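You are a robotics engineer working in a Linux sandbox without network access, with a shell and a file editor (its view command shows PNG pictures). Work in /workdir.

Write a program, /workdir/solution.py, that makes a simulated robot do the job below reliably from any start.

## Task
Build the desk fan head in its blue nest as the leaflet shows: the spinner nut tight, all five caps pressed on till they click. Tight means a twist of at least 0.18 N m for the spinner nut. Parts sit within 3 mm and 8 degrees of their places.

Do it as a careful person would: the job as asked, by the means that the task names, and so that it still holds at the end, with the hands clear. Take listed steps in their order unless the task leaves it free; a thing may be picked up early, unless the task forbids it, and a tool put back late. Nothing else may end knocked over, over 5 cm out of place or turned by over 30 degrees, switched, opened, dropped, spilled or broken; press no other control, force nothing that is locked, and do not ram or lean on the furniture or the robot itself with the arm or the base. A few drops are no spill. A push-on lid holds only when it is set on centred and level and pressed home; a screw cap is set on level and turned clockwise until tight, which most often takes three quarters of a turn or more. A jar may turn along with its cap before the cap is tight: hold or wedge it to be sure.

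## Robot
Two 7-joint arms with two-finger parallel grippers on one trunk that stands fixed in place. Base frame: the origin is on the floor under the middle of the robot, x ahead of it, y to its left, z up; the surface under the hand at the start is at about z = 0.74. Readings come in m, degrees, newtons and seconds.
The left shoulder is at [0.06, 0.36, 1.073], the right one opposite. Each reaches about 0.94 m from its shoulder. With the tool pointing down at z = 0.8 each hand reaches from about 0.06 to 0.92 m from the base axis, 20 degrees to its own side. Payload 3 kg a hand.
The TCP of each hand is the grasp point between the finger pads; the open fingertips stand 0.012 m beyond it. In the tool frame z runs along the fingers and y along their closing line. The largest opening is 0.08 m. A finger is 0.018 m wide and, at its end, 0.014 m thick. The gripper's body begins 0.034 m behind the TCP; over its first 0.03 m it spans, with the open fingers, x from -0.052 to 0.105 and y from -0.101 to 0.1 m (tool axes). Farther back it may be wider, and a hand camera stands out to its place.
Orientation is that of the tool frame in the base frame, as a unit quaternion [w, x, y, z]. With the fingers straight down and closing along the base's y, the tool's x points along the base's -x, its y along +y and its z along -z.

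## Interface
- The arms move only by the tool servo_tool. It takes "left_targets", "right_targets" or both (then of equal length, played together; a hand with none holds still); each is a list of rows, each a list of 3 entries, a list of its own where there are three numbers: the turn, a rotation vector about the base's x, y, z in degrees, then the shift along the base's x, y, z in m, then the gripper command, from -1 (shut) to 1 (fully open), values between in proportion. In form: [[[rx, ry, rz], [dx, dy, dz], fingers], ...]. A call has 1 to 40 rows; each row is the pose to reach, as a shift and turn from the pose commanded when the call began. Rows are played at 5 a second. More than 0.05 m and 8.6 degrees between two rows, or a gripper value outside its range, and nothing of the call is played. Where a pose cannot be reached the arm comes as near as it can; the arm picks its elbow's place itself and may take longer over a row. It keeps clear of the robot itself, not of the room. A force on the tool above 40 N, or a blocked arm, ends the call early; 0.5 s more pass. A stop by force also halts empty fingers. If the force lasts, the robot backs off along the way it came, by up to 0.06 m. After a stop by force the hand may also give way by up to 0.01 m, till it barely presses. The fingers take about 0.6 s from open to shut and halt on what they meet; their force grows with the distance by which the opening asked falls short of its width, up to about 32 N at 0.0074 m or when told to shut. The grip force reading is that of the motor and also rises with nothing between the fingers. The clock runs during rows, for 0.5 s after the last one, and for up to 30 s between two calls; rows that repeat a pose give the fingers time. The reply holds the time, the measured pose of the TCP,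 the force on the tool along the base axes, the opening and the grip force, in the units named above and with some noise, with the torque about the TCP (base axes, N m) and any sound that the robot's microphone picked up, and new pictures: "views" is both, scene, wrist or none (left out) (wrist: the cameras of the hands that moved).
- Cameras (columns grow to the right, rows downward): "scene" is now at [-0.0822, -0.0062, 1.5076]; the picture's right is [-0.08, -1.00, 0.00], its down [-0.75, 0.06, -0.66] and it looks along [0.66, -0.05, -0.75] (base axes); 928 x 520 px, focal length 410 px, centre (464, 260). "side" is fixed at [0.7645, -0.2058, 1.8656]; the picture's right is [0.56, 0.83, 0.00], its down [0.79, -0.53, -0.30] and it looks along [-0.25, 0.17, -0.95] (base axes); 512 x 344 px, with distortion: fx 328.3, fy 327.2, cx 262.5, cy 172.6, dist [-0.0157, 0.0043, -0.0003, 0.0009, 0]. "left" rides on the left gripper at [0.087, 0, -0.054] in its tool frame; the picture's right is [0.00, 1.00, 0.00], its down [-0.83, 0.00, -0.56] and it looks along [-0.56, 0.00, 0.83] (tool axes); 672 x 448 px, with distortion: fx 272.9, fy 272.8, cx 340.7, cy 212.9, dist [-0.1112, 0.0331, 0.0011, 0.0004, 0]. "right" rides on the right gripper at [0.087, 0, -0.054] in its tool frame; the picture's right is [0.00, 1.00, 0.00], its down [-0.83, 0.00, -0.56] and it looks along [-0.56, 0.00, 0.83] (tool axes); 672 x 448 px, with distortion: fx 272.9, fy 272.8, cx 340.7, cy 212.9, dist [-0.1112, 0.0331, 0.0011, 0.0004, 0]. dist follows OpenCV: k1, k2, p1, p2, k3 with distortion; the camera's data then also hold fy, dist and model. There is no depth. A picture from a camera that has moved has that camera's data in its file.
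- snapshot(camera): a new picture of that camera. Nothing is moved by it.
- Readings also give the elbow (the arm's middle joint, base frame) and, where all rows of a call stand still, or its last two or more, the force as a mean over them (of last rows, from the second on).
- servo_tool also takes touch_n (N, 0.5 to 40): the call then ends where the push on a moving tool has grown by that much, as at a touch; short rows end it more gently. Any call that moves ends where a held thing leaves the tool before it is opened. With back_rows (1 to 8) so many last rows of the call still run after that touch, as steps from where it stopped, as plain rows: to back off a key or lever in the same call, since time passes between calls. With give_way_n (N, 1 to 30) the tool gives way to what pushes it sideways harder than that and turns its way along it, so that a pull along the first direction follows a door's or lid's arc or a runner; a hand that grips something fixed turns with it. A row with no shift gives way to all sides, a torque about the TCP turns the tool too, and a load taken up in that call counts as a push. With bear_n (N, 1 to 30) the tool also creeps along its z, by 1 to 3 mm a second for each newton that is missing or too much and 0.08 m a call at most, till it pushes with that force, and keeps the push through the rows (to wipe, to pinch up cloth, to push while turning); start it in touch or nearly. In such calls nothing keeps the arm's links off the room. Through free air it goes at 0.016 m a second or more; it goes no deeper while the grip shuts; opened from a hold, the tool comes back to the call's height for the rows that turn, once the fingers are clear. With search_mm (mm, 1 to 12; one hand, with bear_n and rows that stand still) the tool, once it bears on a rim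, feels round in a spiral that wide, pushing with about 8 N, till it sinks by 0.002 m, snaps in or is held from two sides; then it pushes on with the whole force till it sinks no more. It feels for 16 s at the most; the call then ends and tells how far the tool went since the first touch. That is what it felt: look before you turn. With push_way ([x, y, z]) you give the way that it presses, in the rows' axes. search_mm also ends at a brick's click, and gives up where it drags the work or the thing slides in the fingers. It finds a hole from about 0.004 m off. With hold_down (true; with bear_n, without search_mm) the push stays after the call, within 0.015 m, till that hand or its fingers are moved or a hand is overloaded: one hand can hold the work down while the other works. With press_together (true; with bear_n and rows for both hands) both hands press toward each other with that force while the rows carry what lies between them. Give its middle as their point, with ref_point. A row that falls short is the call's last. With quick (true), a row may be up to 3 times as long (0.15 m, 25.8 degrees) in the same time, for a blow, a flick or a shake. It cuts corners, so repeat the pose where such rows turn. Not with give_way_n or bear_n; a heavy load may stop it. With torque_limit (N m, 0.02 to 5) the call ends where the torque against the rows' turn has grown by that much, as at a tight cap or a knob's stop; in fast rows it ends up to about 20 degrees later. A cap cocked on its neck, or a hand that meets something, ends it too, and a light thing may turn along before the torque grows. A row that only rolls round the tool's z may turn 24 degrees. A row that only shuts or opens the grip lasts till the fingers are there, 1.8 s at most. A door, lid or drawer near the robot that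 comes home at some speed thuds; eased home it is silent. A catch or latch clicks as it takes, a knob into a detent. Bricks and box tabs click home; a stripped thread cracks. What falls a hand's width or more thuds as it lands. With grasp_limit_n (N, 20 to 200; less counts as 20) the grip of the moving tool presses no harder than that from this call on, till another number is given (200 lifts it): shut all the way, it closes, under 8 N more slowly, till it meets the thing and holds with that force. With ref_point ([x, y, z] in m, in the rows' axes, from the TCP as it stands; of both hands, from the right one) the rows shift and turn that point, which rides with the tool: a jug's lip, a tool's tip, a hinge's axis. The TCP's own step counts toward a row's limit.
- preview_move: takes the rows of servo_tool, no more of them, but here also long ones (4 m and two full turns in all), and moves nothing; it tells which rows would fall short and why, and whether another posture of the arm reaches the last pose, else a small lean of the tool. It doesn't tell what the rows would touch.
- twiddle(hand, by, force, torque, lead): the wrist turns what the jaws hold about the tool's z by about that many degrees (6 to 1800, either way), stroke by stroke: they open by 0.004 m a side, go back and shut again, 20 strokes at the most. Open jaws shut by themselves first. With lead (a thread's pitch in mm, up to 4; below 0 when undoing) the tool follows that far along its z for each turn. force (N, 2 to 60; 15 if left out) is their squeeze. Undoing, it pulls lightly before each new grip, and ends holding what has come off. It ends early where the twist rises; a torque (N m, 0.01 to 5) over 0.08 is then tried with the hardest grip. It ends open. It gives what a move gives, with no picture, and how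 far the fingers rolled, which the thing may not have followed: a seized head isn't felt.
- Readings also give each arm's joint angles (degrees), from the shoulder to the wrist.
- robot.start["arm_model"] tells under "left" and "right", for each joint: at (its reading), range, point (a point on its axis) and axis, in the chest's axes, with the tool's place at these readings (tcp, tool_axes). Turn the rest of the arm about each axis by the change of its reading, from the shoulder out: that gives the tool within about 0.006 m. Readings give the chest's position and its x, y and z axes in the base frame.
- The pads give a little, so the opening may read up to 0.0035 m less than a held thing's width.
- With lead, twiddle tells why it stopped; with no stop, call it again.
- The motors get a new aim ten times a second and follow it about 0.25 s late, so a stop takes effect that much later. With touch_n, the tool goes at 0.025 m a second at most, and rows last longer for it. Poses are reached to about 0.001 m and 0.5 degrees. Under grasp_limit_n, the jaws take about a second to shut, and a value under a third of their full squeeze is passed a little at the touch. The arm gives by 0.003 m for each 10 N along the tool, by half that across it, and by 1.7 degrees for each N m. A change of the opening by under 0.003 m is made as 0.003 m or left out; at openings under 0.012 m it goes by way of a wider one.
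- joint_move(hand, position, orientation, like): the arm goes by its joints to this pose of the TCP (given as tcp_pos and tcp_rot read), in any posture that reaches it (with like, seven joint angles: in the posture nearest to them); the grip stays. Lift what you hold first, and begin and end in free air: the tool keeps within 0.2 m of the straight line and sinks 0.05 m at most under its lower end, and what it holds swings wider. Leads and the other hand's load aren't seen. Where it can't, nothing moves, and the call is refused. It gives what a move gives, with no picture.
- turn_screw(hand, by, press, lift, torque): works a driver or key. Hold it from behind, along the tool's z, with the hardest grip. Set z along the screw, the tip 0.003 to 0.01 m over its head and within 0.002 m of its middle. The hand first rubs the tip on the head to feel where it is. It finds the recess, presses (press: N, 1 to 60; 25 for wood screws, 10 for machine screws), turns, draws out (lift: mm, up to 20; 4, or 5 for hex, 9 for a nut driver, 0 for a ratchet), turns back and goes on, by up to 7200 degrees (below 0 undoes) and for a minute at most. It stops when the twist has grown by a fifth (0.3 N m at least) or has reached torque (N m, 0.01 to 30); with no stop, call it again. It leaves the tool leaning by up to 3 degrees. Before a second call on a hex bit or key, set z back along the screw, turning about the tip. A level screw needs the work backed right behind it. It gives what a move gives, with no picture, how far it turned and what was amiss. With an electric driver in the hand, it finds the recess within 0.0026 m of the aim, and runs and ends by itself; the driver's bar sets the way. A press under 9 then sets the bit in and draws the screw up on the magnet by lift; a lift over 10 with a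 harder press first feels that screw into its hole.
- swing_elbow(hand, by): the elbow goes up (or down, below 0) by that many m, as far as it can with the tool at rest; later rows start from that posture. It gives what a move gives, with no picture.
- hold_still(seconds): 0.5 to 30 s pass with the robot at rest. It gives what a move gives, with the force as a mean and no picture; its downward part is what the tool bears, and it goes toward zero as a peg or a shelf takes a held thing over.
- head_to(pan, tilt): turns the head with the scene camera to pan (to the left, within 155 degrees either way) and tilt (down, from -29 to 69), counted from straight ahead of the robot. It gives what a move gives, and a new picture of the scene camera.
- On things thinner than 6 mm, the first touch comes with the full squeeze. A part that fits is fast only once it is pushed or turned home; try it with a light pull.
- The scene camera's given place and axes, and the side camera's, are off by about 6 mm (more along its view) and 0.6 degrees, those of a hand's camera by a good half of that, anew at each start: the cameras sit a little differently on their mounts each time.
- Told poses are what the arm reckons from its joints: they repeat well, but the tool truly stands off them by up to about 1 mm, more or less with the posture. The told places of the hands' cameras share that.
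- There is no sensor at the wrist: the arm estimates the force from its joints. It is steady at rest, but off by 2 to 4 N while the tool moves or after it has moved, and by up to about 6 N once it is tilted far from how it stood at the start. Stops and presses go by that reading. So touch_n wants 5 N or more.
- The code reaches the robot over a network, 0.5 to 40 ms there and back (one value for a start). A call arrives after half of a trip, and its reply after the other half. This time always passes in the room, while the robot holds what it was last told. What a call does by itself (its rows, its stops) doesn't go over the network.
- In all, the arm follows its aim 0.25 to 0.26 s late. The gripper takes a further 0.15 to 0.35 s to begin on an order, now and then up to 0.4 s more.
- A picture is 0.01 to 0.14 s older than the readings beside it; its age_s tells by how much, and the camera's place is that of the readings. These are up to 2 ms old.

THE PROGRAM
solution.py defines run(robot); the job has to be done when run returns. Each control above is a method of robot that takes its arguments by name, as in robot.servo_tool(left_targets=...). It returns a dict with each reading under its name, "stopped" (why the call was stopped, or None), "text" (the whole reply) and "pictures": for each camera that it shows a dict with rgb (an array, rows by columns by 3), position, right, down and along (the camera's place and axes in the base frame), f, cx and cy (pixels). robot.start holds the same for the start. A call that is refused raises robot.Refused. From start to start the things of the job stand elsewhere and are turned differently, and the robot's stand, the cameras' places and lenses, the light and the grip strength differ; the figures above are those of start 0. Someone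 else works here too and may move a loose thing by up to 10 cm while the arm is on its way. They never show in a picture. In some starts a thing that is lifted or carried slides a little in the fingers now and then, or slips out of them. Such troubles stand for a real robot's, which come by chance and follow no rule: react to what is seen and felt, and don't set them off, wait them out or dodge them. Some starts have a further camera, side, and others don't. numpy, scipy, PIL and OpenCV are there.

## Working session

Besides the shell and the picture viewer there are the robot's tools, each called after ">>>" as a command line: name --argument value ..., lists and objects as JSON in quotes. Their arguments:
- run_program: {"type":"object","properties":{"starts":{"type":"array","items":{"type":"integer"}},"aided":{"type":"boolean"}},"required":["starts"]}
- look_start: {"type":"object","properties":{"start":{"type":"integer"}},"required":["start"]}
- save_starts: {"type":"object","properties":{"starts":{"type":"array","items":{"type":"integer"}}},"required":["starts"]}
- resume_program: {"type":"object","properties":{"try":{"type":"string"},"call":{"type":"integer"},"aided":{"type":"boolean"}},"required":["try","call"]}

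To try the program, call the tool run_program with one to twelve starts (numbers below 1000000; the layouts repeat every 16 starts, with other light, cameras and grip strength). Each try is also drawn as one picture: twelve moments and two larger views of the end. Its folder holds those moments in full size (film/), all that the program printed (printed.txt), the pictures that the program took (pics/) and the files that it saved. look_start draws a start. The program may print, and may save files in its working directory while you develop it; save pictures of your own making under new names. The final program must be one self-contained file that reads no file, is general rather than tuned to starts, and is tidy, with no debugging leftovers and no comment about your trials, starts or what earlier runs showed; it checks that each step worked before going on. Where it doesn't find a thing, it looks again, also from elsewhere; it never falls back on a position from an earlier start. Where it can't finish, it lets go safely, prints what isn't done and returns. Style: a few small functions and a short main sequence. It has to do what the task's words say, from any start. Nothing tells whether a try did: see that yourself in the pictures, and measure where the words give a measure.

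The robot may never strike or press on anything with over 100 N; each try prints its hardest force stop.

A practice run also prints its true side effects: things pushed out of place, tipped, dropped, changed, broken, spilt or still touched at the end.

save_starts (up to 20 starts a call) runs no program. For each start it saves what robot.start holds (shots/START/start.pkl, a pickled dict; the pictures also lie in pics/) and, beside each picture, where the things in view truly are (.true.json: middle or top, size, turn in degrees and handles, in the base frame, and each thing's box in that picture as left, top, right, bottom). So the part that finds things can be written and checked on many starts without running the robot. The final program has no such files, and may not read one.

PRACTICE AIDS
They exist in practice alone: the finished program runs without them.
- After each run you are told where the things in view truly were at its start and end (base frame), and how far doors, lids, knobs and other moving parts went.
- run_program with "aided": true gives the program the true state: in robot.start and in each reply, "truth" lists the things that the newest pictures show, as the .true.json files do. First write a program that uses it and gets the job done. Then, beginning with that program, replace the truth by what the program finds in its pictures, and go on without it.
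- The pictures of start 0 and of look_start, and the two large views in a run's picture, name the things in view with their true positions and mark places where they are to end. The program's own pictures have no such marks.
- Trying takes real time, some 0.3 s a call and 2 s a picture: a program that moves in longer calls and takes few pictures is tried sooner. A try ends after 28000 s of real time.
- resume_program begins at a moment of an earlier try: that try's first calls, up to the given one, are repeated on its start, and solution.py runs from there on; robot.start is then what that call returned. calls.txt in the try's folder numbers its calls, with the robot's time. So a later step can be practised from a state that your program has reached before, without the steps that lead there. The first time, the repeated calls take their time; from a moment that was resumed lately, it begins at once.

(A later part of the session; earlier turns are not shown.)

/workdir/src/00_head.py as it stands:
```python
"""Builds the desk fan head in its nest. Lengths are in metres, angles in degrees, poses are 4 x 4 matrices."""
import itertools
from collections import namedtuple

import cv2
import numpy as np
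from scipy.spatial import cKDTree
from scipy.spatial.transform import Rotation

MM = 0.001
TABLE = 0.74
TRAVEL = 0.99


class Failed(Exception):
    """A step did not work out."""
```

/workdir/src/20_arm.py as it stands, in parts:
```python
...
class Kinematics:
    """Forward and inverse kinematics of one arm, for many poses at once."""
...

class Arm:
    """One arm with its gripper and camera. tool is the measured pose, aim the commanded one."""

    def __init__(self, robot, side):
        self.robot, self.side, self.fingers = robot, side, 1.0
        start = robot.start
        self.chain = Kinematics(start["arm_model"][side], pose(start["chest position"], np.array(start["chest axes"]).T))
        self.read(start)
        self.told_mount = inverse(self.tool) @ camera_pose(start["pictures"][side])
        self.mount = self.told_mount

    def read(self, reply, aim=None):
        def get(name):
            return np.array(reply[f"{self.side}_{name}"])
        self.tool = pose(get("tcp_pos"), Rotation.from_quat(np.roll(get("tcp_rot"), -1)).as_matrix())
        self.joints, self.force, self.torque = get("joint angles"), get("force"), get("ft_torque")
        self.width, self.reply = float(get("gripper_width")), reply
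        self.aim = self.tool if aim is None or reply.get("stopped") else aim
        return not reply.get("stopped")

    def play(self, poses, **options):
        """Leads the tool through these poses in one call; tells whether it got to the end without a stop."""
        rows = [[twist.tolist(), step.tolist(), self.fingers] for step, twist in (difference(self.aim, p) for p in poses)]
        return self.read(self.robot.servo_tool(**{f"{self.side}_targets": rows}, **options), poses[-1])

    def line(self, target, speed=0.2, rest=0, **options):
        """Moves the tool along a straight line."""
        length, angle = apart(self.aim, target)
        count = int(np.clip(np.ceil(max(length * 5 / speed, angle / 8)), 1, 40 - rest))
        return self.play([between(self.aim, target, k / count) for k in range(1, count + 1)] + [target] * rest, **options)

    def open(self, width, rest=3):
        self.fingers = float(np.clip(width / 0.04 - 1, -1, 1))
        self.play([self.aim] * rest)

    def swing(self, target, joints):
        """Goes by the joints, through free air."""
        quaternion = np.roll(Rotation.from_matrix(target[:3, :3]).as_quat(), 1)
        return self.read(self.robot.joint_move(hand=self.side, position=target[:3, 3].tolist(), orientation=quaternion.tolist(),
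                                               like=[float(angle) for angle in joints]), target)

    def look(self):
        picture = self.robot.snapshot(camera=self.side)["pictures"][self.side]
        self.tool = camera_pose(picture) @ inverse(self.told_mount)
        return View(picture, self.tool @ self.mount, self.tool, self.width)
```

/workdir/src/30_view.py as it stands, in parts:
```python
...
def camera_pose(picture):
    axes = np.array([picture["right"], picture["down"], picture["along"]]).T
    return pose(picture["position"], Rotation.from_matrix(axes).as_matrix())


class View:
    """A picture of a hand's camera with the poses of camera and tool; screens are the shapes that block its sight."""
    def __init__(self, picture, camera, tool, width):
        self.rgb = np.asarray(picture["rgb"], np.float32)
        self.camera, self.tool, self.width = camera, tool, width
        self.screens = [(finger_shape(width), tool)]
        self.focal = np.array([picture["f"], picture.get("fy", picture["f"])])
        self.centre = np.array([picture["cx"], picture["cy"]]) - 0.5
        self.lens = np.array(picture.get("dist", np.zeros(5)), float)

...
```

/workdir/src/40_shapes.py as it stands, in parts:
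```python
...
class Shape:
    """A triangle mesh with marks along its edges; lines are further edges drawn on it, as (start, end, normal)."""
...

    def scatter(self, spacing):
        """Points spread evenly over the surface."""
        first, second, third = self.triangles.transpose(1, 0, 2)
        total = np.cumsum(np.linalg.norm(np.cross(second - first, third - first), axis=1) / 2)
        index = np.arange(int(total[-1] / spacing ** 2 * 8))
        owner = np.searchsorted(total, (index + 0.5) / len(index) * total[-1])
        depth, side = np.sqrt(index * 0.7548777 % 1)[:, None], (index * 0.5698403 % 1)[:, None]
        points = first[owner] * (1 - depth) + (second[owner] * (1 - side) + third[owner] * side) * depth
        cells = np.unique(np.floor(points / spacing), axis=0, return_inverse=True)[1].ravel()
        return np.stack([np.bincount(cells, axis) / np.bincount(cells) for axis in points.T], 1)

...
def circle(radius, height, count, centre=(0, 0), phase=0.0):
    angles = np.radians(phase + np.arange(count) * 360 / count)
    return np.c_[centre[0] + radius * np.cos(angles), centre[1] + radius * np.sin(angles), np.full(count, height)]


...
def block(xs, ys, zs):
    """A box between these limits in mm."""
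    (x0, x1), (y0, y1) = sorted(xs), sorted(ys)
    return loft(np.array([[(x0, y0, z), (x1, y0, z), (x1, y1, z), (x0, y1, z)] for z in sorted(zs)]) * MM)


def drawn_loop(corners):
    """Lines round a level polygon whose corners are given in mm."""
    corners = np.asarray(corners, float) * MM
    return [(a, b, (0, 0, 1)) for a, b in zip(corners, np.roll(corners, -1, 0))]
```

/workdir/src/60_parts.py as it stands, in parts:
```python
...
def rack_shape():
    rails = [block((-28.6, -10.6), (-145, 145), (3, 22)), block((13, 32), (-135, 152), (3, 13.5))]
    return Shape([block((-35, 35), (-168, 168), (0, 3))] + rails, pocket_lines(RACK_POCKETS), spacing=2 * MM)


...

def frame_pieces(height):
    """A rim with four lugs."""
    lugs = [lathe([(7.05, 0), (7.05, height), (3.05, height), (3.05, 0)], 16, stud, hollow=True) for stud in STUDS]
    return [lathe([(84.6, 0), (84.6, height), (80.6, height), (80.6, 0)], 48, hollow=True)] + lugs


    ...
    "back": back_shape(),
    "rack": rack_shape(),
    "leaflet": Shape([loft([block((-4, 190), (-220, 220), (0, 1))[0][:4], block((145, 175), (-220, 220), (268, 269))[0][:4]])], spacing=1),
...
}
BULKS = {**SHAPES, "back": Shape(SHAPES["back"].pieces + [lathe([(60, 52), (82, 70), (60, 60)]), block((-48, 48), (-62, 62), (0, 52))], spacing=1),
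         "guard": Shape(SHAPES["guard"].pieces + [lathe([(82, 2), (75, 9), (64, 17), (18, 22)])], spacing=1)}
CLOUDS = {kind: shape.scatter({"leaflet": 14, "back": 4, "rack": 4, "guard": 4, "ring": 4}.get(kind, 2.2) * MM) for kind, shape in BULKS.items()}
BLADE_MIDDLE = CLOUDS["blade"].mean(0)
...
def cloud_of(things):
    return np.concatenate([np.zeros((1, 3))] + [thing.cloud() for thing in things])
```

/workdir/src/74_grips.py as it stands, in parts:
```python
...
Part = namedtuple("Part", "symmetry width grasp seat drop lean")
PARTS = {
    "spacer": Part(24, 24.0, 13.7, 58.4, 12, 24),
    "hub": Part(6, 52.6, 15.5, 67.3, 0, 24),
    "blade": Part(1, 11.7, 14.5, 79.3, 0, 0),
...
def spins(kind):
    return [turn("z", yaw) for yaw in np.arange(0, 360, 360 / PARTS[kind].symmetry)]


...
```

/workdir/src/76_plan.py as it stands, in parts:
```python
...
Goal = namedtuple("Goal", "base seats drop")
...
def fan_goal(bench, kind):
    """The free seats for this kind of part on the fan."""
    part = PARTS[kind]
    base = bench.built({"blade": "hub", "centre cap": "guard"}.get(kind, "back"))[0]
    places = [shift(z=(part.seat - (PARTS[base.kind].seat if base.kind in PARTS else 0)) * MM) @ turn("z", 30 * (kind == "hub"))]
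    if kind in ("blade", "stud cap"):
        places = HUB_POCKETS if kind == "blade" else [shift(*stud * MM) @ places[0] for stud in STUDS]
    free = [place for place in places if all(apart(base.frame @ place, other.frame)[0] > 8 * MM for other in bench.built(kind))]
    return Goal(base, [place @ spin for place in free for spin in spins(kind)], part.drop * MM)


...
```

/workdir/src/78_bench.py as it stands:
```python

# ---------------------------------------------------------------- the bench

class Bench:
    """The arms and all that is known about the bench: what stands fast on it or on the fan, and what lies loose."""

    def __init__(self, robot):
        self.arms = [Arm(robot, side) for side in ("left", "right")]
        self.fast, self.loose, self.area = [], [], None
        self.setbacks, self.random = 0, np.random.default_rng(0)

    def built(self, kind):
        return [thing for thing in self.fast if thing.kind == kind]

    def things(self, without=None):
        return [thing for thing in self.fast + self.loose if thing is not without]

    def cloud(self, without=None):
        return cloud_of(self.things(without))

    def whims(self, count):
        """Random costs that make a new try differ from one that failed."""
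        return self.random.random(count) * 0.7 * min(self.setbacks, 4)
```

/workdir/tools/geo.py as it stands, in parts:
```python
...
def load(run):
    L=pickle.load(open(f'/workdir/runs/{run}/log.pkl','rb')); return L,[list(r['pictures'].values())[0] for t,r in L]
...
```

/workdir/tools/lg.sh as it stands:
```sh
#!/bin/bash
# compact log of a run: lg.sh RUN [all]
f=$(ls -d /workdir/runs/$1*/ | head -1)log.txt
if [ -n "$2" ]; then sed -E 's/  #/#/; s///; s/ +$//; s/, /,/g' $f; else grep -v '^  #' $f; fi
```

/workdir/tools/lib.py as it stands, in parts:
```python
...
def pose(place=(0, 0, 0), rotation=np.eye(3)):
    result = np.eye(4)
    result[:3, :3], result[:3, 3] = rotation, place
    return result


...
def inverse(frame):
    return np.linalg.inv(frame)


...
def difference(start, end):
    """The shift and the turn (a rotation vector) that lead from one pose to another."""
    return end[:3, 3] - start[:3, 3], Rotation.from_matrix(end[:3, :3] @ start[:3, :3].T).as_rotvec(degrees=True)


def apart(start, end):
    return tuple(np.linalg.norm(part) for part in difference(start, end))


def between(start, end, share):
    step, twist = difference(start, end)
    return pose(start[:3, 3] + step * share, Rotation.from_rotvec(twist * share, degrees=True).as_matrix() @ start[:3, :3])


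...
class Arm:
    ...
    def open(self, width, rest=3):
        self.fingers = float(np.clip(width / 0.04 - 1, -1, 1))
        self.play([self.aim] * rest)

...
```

View /workdir/tmp/a.png

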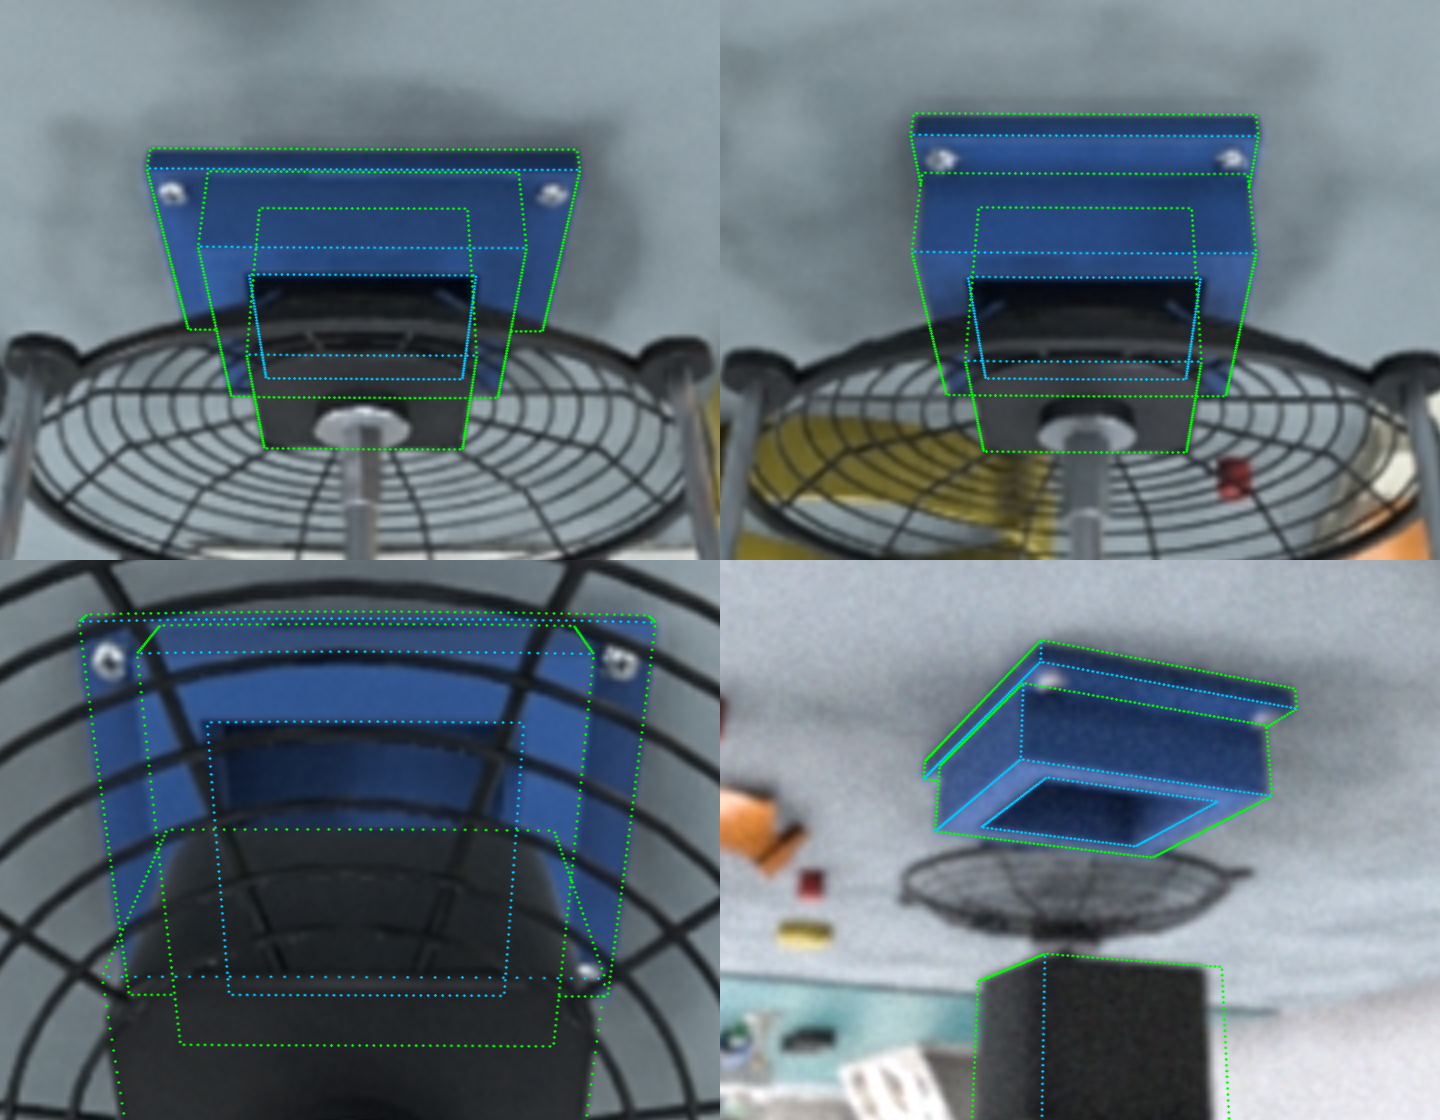

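View /workdir/start0/pics/000_scene.png

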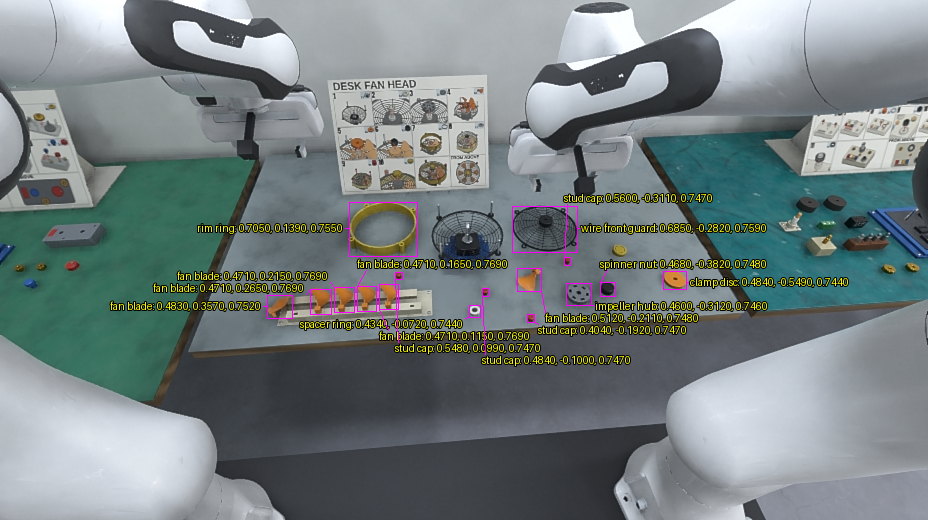

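```bash
cd /workdir && cat exp/e7.py; sed -n 1,200p exp/e6.py; head -20 runs/025_start0/calls.txt; ls runs/025_start0/pics; tools/lg.sh 025_start0 all | tail -25 | cut -c1-220
```

```text
def experiment(robot):
    arms = [Arm(robot, s) for s in ('left', 'right')]
    for arm, sg in zip(arms, (1, -1)):
        goto(arm, shift(0.4, 0.5 * sg, 1.05) @ downward(), 1.05)
    for arm, sg, ys in zip(arms, (1, -1), ((0.12, 0.38), (-0.1, -0.32, -0.54))):
        calibrate(arm)
        for x, row in ((0.52, ys[::-1]), (0.76, ys)):
            for y in row:
                T = shift(x, y, 1.02) @ downward(180, -20); q, ok = arm.chain.solve([T])
                if not ok[0]: log('no', x, y); continue
                arm.swing(T, q[0]); keep('survey', arm.side, arm.look())
        goto(arm, shift(0.4, 0.5 * sg, 1.05) @ downward(), 1.05)
def experiment(robot):
    L, R, H, B = resumed(robot)
    # ring, by its wall
    P = shift(0.7054, 0.1385, TABLE) @ turn('z', -102.45)
    grip = turn('z', 0) @ shift(0.0826, 0, 0.0297 + 0.002) @ downward(90)
    R.open(0.08)
    views = around(R, shift(0.67, 0.07, 0.88) @ downward(40, 15), ((0, 35), (0, -35), (50, 0)))
    P, a = fit(sight(views, SHAPES['ring']), P, (3, 3, 1, .1, .1, 3)); log('ring', show(P), a); keep('ring', views, P)
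    G = P @ grip; R.open(0.03); R.line(shift(z=0.03) @ G); R.line(G, 0.025, rest=1, touch_n=8)
    R.open(0, 6); rel = inverse(R.tool) @ P; R.line(shift(z=0.06) @ G, 0.1, rest=2)
    rel = inhand(R, 'ring', rel, (1.5, 1.5, 1.5, 1.5, 1.5, 1.5))
    at = lambda z, yaw=-90: B @ shift(z=z * MM) @ turn('z', yaw) @ inverse(rel)
    goto(R, at(124), rest=2)
    rel = inhand(R, 'ring', rel, (1.5, 1.5, 1.5, 1.5, 1.5, 1.5))
    R.line(at(122), rest=1); keep('hover', R.look())
    R.line(at(80), 0.01, touch_n=6); log('ring', where(R, B, rel), R.torque.tolist())
    inhand(R, 'ring', rel, (1.5, 1.5, 1.5, 1.5, 1.5, 1.5))
    R.open(0.012, 5); R.line(shift(z=0.06) @ R.aim, 0.05); R.open(0.08)
    locate(R, 'ring', B @ shift(z=0.0743), shift(z=0.02) @ H, (1, 1, 5, 2, 2, 2))
    # guard, by its boss
    P = shift(0.6851, -0.2819, TABLE) @ turn('z', 88.63 - 90)
    views = around(R, shift(*P[:2, 3], 0.85) @ downward(0), ((-70, 35), (-70, -35), (0, 0)))
    P, a = fit(sight(views, SHAPES['guard']), P, (3, 3, 1, .1, .1, 3)); log('guard', show(P), a); keep('guard', views, P)
    G = P @ shift(z=0.035) @ downward(); R.open(0.05); R.line(shift(z=0.02) @ G); R.line(G, 0.025, rest=1, touch_n=8); log(note(R))
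    R.open(0, 6); rel = inverse(R.tool) @ P; R.line(shift(z=0.06) @ G, 0.1, rest=2)
    rel = inhand(R, 'guard', rel, (1.5, .5, 1.5, 1.5, 1.5, 1.5))
    goto(R, at(124, 0), rest=2); keep('hover', R.look())
    R.line(at(103, 0), 0.01, touch_n=6); log('guard', where(R, B, rel), R.torque.tolist())
    R.open(0.05, 5); R.line(shift(z=0.06) @ R.aim, 0.05); R.open(0.08)
    locate(R, 'guard', B @ shift(z=0.104), shift(z=0.03) @ H, (1, 1, 5, 2, 2, 2))
    for kind, xy, spot, top, yaw in (('stud cap', (0.404, -0.192), STUDS[2], 116, 45), ('stud cap', (0.56, -0.311), STUDS[3], 116, -45), ('centre cap', (0.5843, -0.4503), (0, 0), 142, 0)):
        rel = take(R, kind, xy, height=0.017 if kind == 'stud cap' else 0.0145)
        F = B @ shift(spot[0] * MM, spot[1] * MM)
        at = lambda z: F @ shift(z=z * MM) @ turn('z', yaw) @ inverse(rel)
        goto(R, at(top + 6), rest=2); keep('hover', R.look())
        R.line(at(top - 12), 0.01, touch_n=5); log(kind, where(R, F, rel))
        for f in (5, 10, 15, 20, 25, 30):
            R.play([R.aim] * 8, bear_n=f); log(f, where(R, F, rel)[:2], note(R))
        R.aim = R.tool; inhand(R, kind, rel, (1, .3, 2, 1, 3, 1))
        R.open(R.width + 0.01, 5); R.line(shift(z=0.05) @ R.aim, 0.05); R.open(0.08)
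        locate(R, kind, F @ shift(z=(top - 8) * MM), R.aim, (1, 1, 5, 2, 2, 0), first=False)
1 2.0 s joint_move
2 2.9 s servo_tool
3 4.0 s joint_move
4 4.9 s servo_tool
5 7.4 s servo_tool
6 7.4 s snapshot
7 9.6 s servo_tool
8 9.6 s snapshot
9 11.9 s servo_tool
10 11.9 s snapshot
11 14.5 s servo_tool
12 14.5 s snapshot
13 16.6 s servo_tool
14 16.6 s snapshot
15 18.8 s servo_tool
16 18.8 s snapshot
17 20.9 s joint_move
18 22.4 s servo_tool
19 22.5 s snapshot
20 23.8 s servo_tool
000_left.json
000_left.png
000_right.json
000_right.png
000_scene.json
000_scene.png
000_side.json
000_side.png
007_left.json
007_left.png
009_left.json
009_left.png
011_left.json
011_left.png
014_right.json
014_right.png
016_right.json
016_right.png
018_right.json
018_right.png
022_right.json
022_right.png
024_right.json
024_right.png
026_right.json
026_right.png
031_right.json
031_right.png
036_right.json
036_right.png
054_right.json
054_right.png
058_left.json
058_left.png
063_left.json
063_left.png
#34 joi r t43 p[606.3,-69.7,969.5] F[2.2,-1.0,0.8] w20.2
#35 ser r t44 p[605.2,-69.7,870.0] F[1.1,-0.3,1.1] w20.2
#36 ser r t46 p[606.0,-69.7,839.9] F[0.1,0.6,1.2] w20.2 {'touch_n': 8}
#37 ser r t48 p[605.9,-69.9,839.8] F[-0.4,-0.5,0.9] w7.6
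#38 hol r t50 p[605.9,-69.9,839.8] F[-1.5,-1.2,1.0] w7.6 {'seconds': 1}
rest [-1.5 -1.2  1. ]
#39 ser r t52 p[605.6,-69.8,840.7] F[-0.4,-0.4,-2.1] w7.6 {'touch_n': 10}
2 [605.6,-69.8,840.7] [-0.4 -0.4 -2.1] [ 0.1  -0.06  0.02] 0.0076
#40 ser r t53 p[605.5,-70.1,843.5] F[1.0,-2.4,-2.3] w7.6 {'touch_n': 10}
5 [605.5,-70.1,843.5] [ 1.  -2.4 -2.3] [ 0.25  0.09 -0.12] 0.0076
#41 ser r t55 p[605.9,-69.8,848.5] F[1.1,-0.6,-4.0] w7.6 {'touch_n': 10}
10 [605.9,-69.8,848.5] [ 1.1 -0.6 -4. ] [ 0.06  0.05 -0.12] 0.0076
#42 ser r t57 p[605.5,-70.5,859.6] F[-0.4,-2.4,-3.5] w7.6 {'touch_n': 10}
20 [605.5,-70.5,859.6] [-0.4 -2.4 -3.5] [ 0.18 -0.03 -0.12] 0.0076
#43 ser r t60 p[605.7,-69.7,880.0] F[-0.7,-1.4,-4.5] w7.6 {'touch_n': 10}
40 [605.7,-69.7,880.0] [-0.7 -1.4 -4.5] [ 0.08 -0.11 -0.11] 0.0076
#44 ser r t65 p[605.5,-70.4,909.8] F[1.3,-0.9,-2.3] w7.6 {'touch_n': 10}
70 [605.5,-70.4,909.8] [ 1.3 -0.9 -2.3] [ 0.05  0.04 -0.03] 0.0076
#46 joi l t67 p[506.2,150.1,970.0] F[2.5,0.7,1.0] w80.0
#47 ser l t68 p[506.3,150.4,859.7] F[0.6,-1.3,1.7] w80.0
#49 ser r t77 p[605.7,-70.2,839.8] F[0.8,-1.3,-1.3] w7.6 {'touch_n': 8} stopped in row 39 (right hand): the force on the tool changed by as much as was asked; the commanded pose now lies on the row's line,as far along as
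down [605.7,-70.2,839.8] [ 0.8 -1.3 -1.3]
#50 ser r t79 p[605.8,-70.2,839.8] F[0.2,-1.2,0.9] w29.6
#51 ser r t80 p[606.3,-69.7,889.5] F[-0.5,-0.8,-1.1] w29.6
cpu 0.84485063
```

```bash
cd /workdir && cat tools/far.py; cat tools/why.py; cat tools/symall.sh; cat runs/017_start1/log.txt | grep -v '^  #'; python3 - <<'E'
import pickle
s=pickle.load(open('/workdir/shots/0/start.pkl','rb')); print(s.keys()); print(s['pictures']['left'].keys()); print(s['text'][:1500])
E
```

```text
from sym import *
rng=np.random.default_rng(0)
def gap3(T,boxes,pts):
    L=carry(inverse(T),pts); d=np.maximum(boxes[:,None,:,0]-L,L-boxes[:,None,:,1]).max(2).min(1)
    low=(carry(T,boxes.mean(2))[:,2]-(np.ptp(boxes,axis=2)/2)@np.abs(T[2,:3]))-TABLE
    return np.minimum(d,low)
for s,kind in ((1,'stud cap'),(5,'nut'),(12,'hub')):
    th,_=world(s); b=Bench(FakeRobot(s)); B=th[0]; a=b.arms[1]; a.chain.limits[3]=30,160
    t=max([t for t in th if t.kind==kind],key=lambda t:t.frame[0,3]); pts=B.cloud()[::2]; r=PARTS[kind].width/2*MM; h=CLOUDS[kind][:,2].max()
    for mode in ('grasp','touch'):
        def make(X):
            T=np.array([turn('z',x[0])@turn('y',-x[1])@turn('z',x[2]-x[0])@downward() for x in X])
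            for Ti,x in zip(T,X):
                if mode=='grasp': p=np.array([np.clip(x[3]/10,-7,7),np.clip(x[4]/3,-1,1)*(39-r*1e3),10])*MM; tgt=t.frame[:3,3]+[0,0,h-3*MM]
                else: p=np.array([np.clip(x[3]/10,-8,8),np.sign(x[4])*50,12])*MM; tgt=t.frame[:3,3]+[np.cos(x[5]/20)*r*.8,np.sin(x[5]/20)*r*.8,h]
                Ti[:3,3]=tgt-Ti[:3,:3]@p
            return T
        def score(X):
            T=make(X); q,ok=a.chain.solve(T); err=np.linalg.norm(a.chain.errors(a.chain.forward(q)[0],T),axis=1)
            f=FINGER_BOXES+[(0,0),(.04,.04),(0,0)]; bx=np.r_[f,-f*[[-1],[1],[-1]],BODY_BOXES]
            g=np.array([gap3(Ti,bx,pts) for Ti in T]); g[:,:6]+=3*MM
            return np.minimum(g.min(1),wrist_room(a.chain,q,pts))-3*np.maximum(err-.0007,0),g,T,err
        X=rng.uniform([-40,0,-180,-80,-5,-63],[90,60,180,80,5,63],(1200,6)); sc=score(X)[0]
        for it in range(9):
            top=X[np.argsort(-sc)[:30]]; X=np.r_[top,np.repeat(top,10,0)+rng.normal(size=(300,6))*[8,4,10,20,1,10]*.8**it]; sc,g,T,err=score(X)
        i=sc.argmax(); print(s,mode,round(sc[i]*1e3,1),X[i].round(),(g[i]*1e3).round(),round(err[i]*1e3,1),((T[i][:3,3]-B.frame[:3,3])*1e3).round())
from sym import *
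for s in map(int,sys.argv[1:]):
    f,l,kind=pickle.load(open(f'../tmp/fail{s}.pkl','rb')); b=Bench(FakeRobot(s)); b.fast=[Thing(*t) for t in f]; b.loose=[Thing(*t) for t in l]
    for t in b.loose:
        if t.kind!=kind: continue
        print(s,kind,show(inverse(b.fast[0].frame)@t.frame),[round(np.linalg.norm(t.middle()[:2]-a.chain.shoulder[:2]),3) for a in b.arms])
        G=any_grips(t); pts=skyline(b.cloud(without=t)); tools=np.array([t.frame@sp@g.tool for g in G for sp in spins(kind)]); gs=[g for g in G for sp in spins(kind)]
        r=np.array([room(T,g.width,g.opening,pts) for T,g in zip(tools,gs)])
        for a in b.arms:
            q,ok=a.chain.solve(tools); q2,ok2=a.chain.solve([aloft(T) for T in tools],q)
            i=np.argmax(np.where(ok,r,-9))
            print('   ',a.side,'n',len(tools),'room',(r>.0008).sum(),'reach',ok.sum(),'both',(ok&(r>.0008)).sum(),'top',(ok&ok2&(r>.0008)).sum(),'best',round(r[i]*1e3,1),desc(tools[i]), 'maxroom',round(r.max()*1e3,1))
            if ok.any():
                sk=skyline(pts); w=wrist_room(a.chain,q[ok],sk); rr=np.minimum(r[ok],.3*w); k=np.argsort(-rr)[:3]
                for i in k: print('       ',round(r[ok][i]*1e3,1),round(w[i]*1e3,1),desc(tools[ok][i]),q[ok][i].round())
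#!/bin/bash
cd /workdir/tools; export OMP_NUM_THREADS=1 OPENBLAS_NUM_THREADS=1
echo "$@" | tr ' ' '\n' | timeout 570 xargs -P2 -n1 python3 sym.py 2>&1 | sort -n
mount left [ 78.68   0.02 -44.27] ypr [ 90.08  -0.14 -34.33] 0.9167850584689573
mount right [ 88.65   3.14 -57.14] ypr [ 90.    -0.12 -34.13] 0.9297167911437537
no 0.52 -0.54
cpu 0.7588149599999999
dict_keys(['stopped', 'text', 'time_s', 'left_tcp_pos', 'left_tcp_rot', 'left_force', 'left_ft_torque', 'left_gripper_width', 'left_grip_force', 'left_joint angles', 'left_elbow', 'right_tcp_pos', 'right_tcp_rot', 'right_force', 'right_ft_torque', 'right_gripper_width', 'right_grip_force', 'right_joint angles', 'right_elbow', 'chest position', 'chest axes', 'head pan, tilt', 'pictures', 'arm_model'])
dict_keys(['position', 'right', 'down', 'along', 'f', 'cx', 'cy', 'fy', 'dist', 'model', 'age_s', 'rgb'])
time_s: 0.0
left_tcp_pos: [0.6158, 0.295, 1.0546]
left_tcp_rot: [0.0, 0.0, 1.0, 0.0]
left_force: [0.0, 0.0, 0.0]
left_ft_torque: [0.0, 0.0, 0.0]
left_gripper_width: 0.08
left_grip_force: 0.0
left_joint angles: [3.3, 2.9, 3.4, 117.4, -0.2, 59.7, 6.8]
left_elbow: [0.1581, 0.349, 1.3841]
right_tcp_pos: [0.4976, -0.2309, 1.0387]
right_tcp_rot: [0.0, 0.0, 1.0, 0.0]
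right_force: [0.0, 0.0, 0.0]
right_ft_torque: [0.0, 0.0, 0.0]
right_gripper_width: 0.08
right_grip_force: 0.0
right_joint angles: [9.3, -13.5, 6.9, 138.6, 2.0, 54.8, 14.9]
right_elbow: [0.0641, -0.3489, 1.399]
chest position: [0.0001, 0.0002, 1.073]
chest axes: [[1.0, -0.0002, 0.0], [0.0002, 1.0, 0.0], [0.0, 0.0, 1.0]]
head pan, tilt: [-4.4, 48.6]
```

```bash
cd /workdir && python3 - <<'E'
import re
def sub(f,a,b,n=1):
    s=open(f).read(); assert a in s,(f,a); open(f,'w').write(s.replace(a,b) if n==0 else s.replace(a,b,n))
sub('src/00_head.py','import itertools','import copy\nimport itertools')
s=open('src/20_arm.py').read()
s=s[:s.index('class Arm:')]+'''class Arm:
    """One arm with its gripper and camera. tool is the measured pose, aim the commanded one, load the part in the hand."""

    def __init__(self, robot, side):
        self.robot, self.side, self.fingers, self.load = robot, side, 1.0, None
        start = robot.start
        self.chain = Kinematics(start["arm_model"][side], pose(start["chest position"], np.array(start["chest axes"]).T))
        self.read(start)
        self.told_mount = inverse(self.tool) @ camera_pose(start["pictures"][side])
        self.mount, self.gains = self.told_mount, np.ones(3)

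    def read(self, reply, aim=None):
        def get(name):
            return np.array(reply[f"{self.side}_{name}"])
        self.tool = pose(get("tcp_pos"), Rotation.from_quat(np.roll(get("tcp_rot"), -1)).as_matrix())
        self.joints, self.width, self.text = get("joint angles"), float(get("gripper_width")), reply["text"]
        self.aim = self.tool if aim is None or reply.get("stopped") else aim
        return not reply.get("stopped")

    def call(self, control, aim=None, **arguments):
        """Runs one of the robot's controls, which is to end at the aim; tells whether it got to its end without a stop."""
        try:
            return self.read(control(**arguments), aim)
        except self.robot.Refused as refusal:
            raise Failed(f"the {self.side} arm refused a move: {refusal}") from refusal

    def play(self, tools, **options):
        rows = [[twist.tolist(), step.tolist(), self.fingers] for step, twist in (difference(self.aim, tool) for tool in tools)]
        return self.call(self.robot.servo_tool, None if "bear_n" in options else tools[-1], **{f"{self.side}_targets": rows}, **options)

    def line(self, target, speed=0.2, rest=0, **options):
        """Moves the tool along a straight line."""
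        length, angle = apart(self.aim, target)
        count = int(np.clip(np.ceil(max(length * 5 / speed, angle / 8)), 1, 40 - rest))
        return self.play([between(self.aim, target, k / count) for k in range(1, count + 1)] + [target] * rest, **options)

    def swing(self, target, joints):
        """Goes by the joints, through free air."""
        quaternion = np.roll(Rotation.from_matrix(target[:3, :3]).as_quat(), 1)
        return self.call(self.robot.joint_move, target, hand=self.side, position=target[:3, 3].tolist(),
                         orientation=quaternion.tolist(), like=np.ravel(joints).tolist())

    def open(self, width, rest=4):
        self.fingers = float(np.clip(width / 0.04 - 1, -1, 1))
        self.play([self.aim] * rest)

    def look(self):
        picture = self.robot.snapshot(camera=self.side)["pictures"][self.side]
        self.tool = camera_pose(picture) @ inverse(self.told_mount)
        view = View(picture, self.tool @ self.mount, self.tool, self.width)
        view.rgb *= self.gains
        return view
'''
open('src/20_arm.py','w').write(s)
sub('src/30_view.py','np.asarray(picture["rgb"], np.float32)','np.array(picture["rgb"], np.float32)')
sub('src/40_shapes.py','''    def scatter(self, spacing):''','''    def round_about(self, point):
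        """The same shape, with less weight on the marks far from a point."""
        shape = copy.copy(self)
        shape.weights = self.weights / (1 + (np.linalg.norm(self.marks - point, axis=1) / (60 * MM)) ** 2) ** 2
        return shape

    def scatter(self, spacing):''')
sub('src/60_parts.py','''def frame_pieces(height):''','''def nest_shape():
    pocket = drawn_loop(circle(28.4 * 2 ** 0.5, 29.4, 4, phase=45))
    return Shape([block((-41.7, 41.7), (-55.4, 55.4), (0, 6.6)), block((-41, 41), (-40, 40), (6.6, 29.4))], pocket, spacing=2 * MM)


def frame_pieces(height):''')
sub('src/60_parts.py','''    "rack": rack_shape(),''','''    "nest": nest_shape(),\n    "rack": rack_shape(),''')
sub('src/60_parts.py','block((-48, 48), (-62, 62), (0, 52))], spacing=1),','block((-27.4, 27.4), (-27.4, 27.4), (8.5, 52))], spacing=1),')
sub('src/60_parts.py','{"leaflet": 14, "back": 4, "rack": 4,','{"leaflet": 14, "nest": 4, "back": 4, "rack": 4,')
sub('src/74_grips.py','PARTS = {\n','PARTS = {\n    "back": Part(4, 7.7, 100.0, 0.0, 0, 8),\n')
open('src/78_bench.py','w').write('''

# ---------------------------------------------------------------- the bench

class Bench:
    """The arms and all that is known about the bench: its fixtures, the fan as far as it is built, and the loose parts."""

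    def __init__(self, robot):
        self.arms = [Arm(robot, side) for side in ("left", "right")]
        self.fixtures, self.fan, self.loose, self.area = [], [], [], None
        self.setbacks, self.random = 0, np.random.default_rng(0)

    def built(self, kind):
        return [thing for thing in self.fixtures + self.fan if thing.kind == kind]

    def things(self, without=None):
        return [thing for thing in self.fixtures + self.fan + self.loose if thing is not without]

    def cloud(self, without=None):
        return cloud_of(self.things(without))

    def adjust(self, base, frame):
        """Corrects where a thing is, along with what has been built on it."""
        change = frame @ inverse(base.frame)
        for thing in self.fan[self.fan.index(base):] if base in self.fan else [base]:
            thing.frame = change @ thing.frame

    def whims(self, count):
        """Random costs that make a new try differ from one that failed."""
        return self.random.random(count) * 0.7 * min(self.setbacks, 4)
''')
sub('src/76_plan.py','''    base = bench.built({"blade": "hub", "centre cap": "guard"}.get(kind, "back"))[0]''','''    base = bench.built({"back": "nest", "blade": "hub", "stud cap": "guard", "centre cap": "guard"}.get(kind, "back"))[0]''')
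sub('src/76_plan.py','''    return Goal(base, [place @ spin for place in free for spin in spins(kind)], part.drop * MM)''','''    return Goal(base, [place @ spin for place in free for spin in spins(kind)[:1 if kind == "back" else None]], part.drop * MM)''')
E
sed -n 1,5p src/76_plan.py
```

```text
# ---------------------------------------------------------------- planning

# Where a part is to go: the thing that takes it, its seats in that thing's frame, and how far above a seat it is let go.
```

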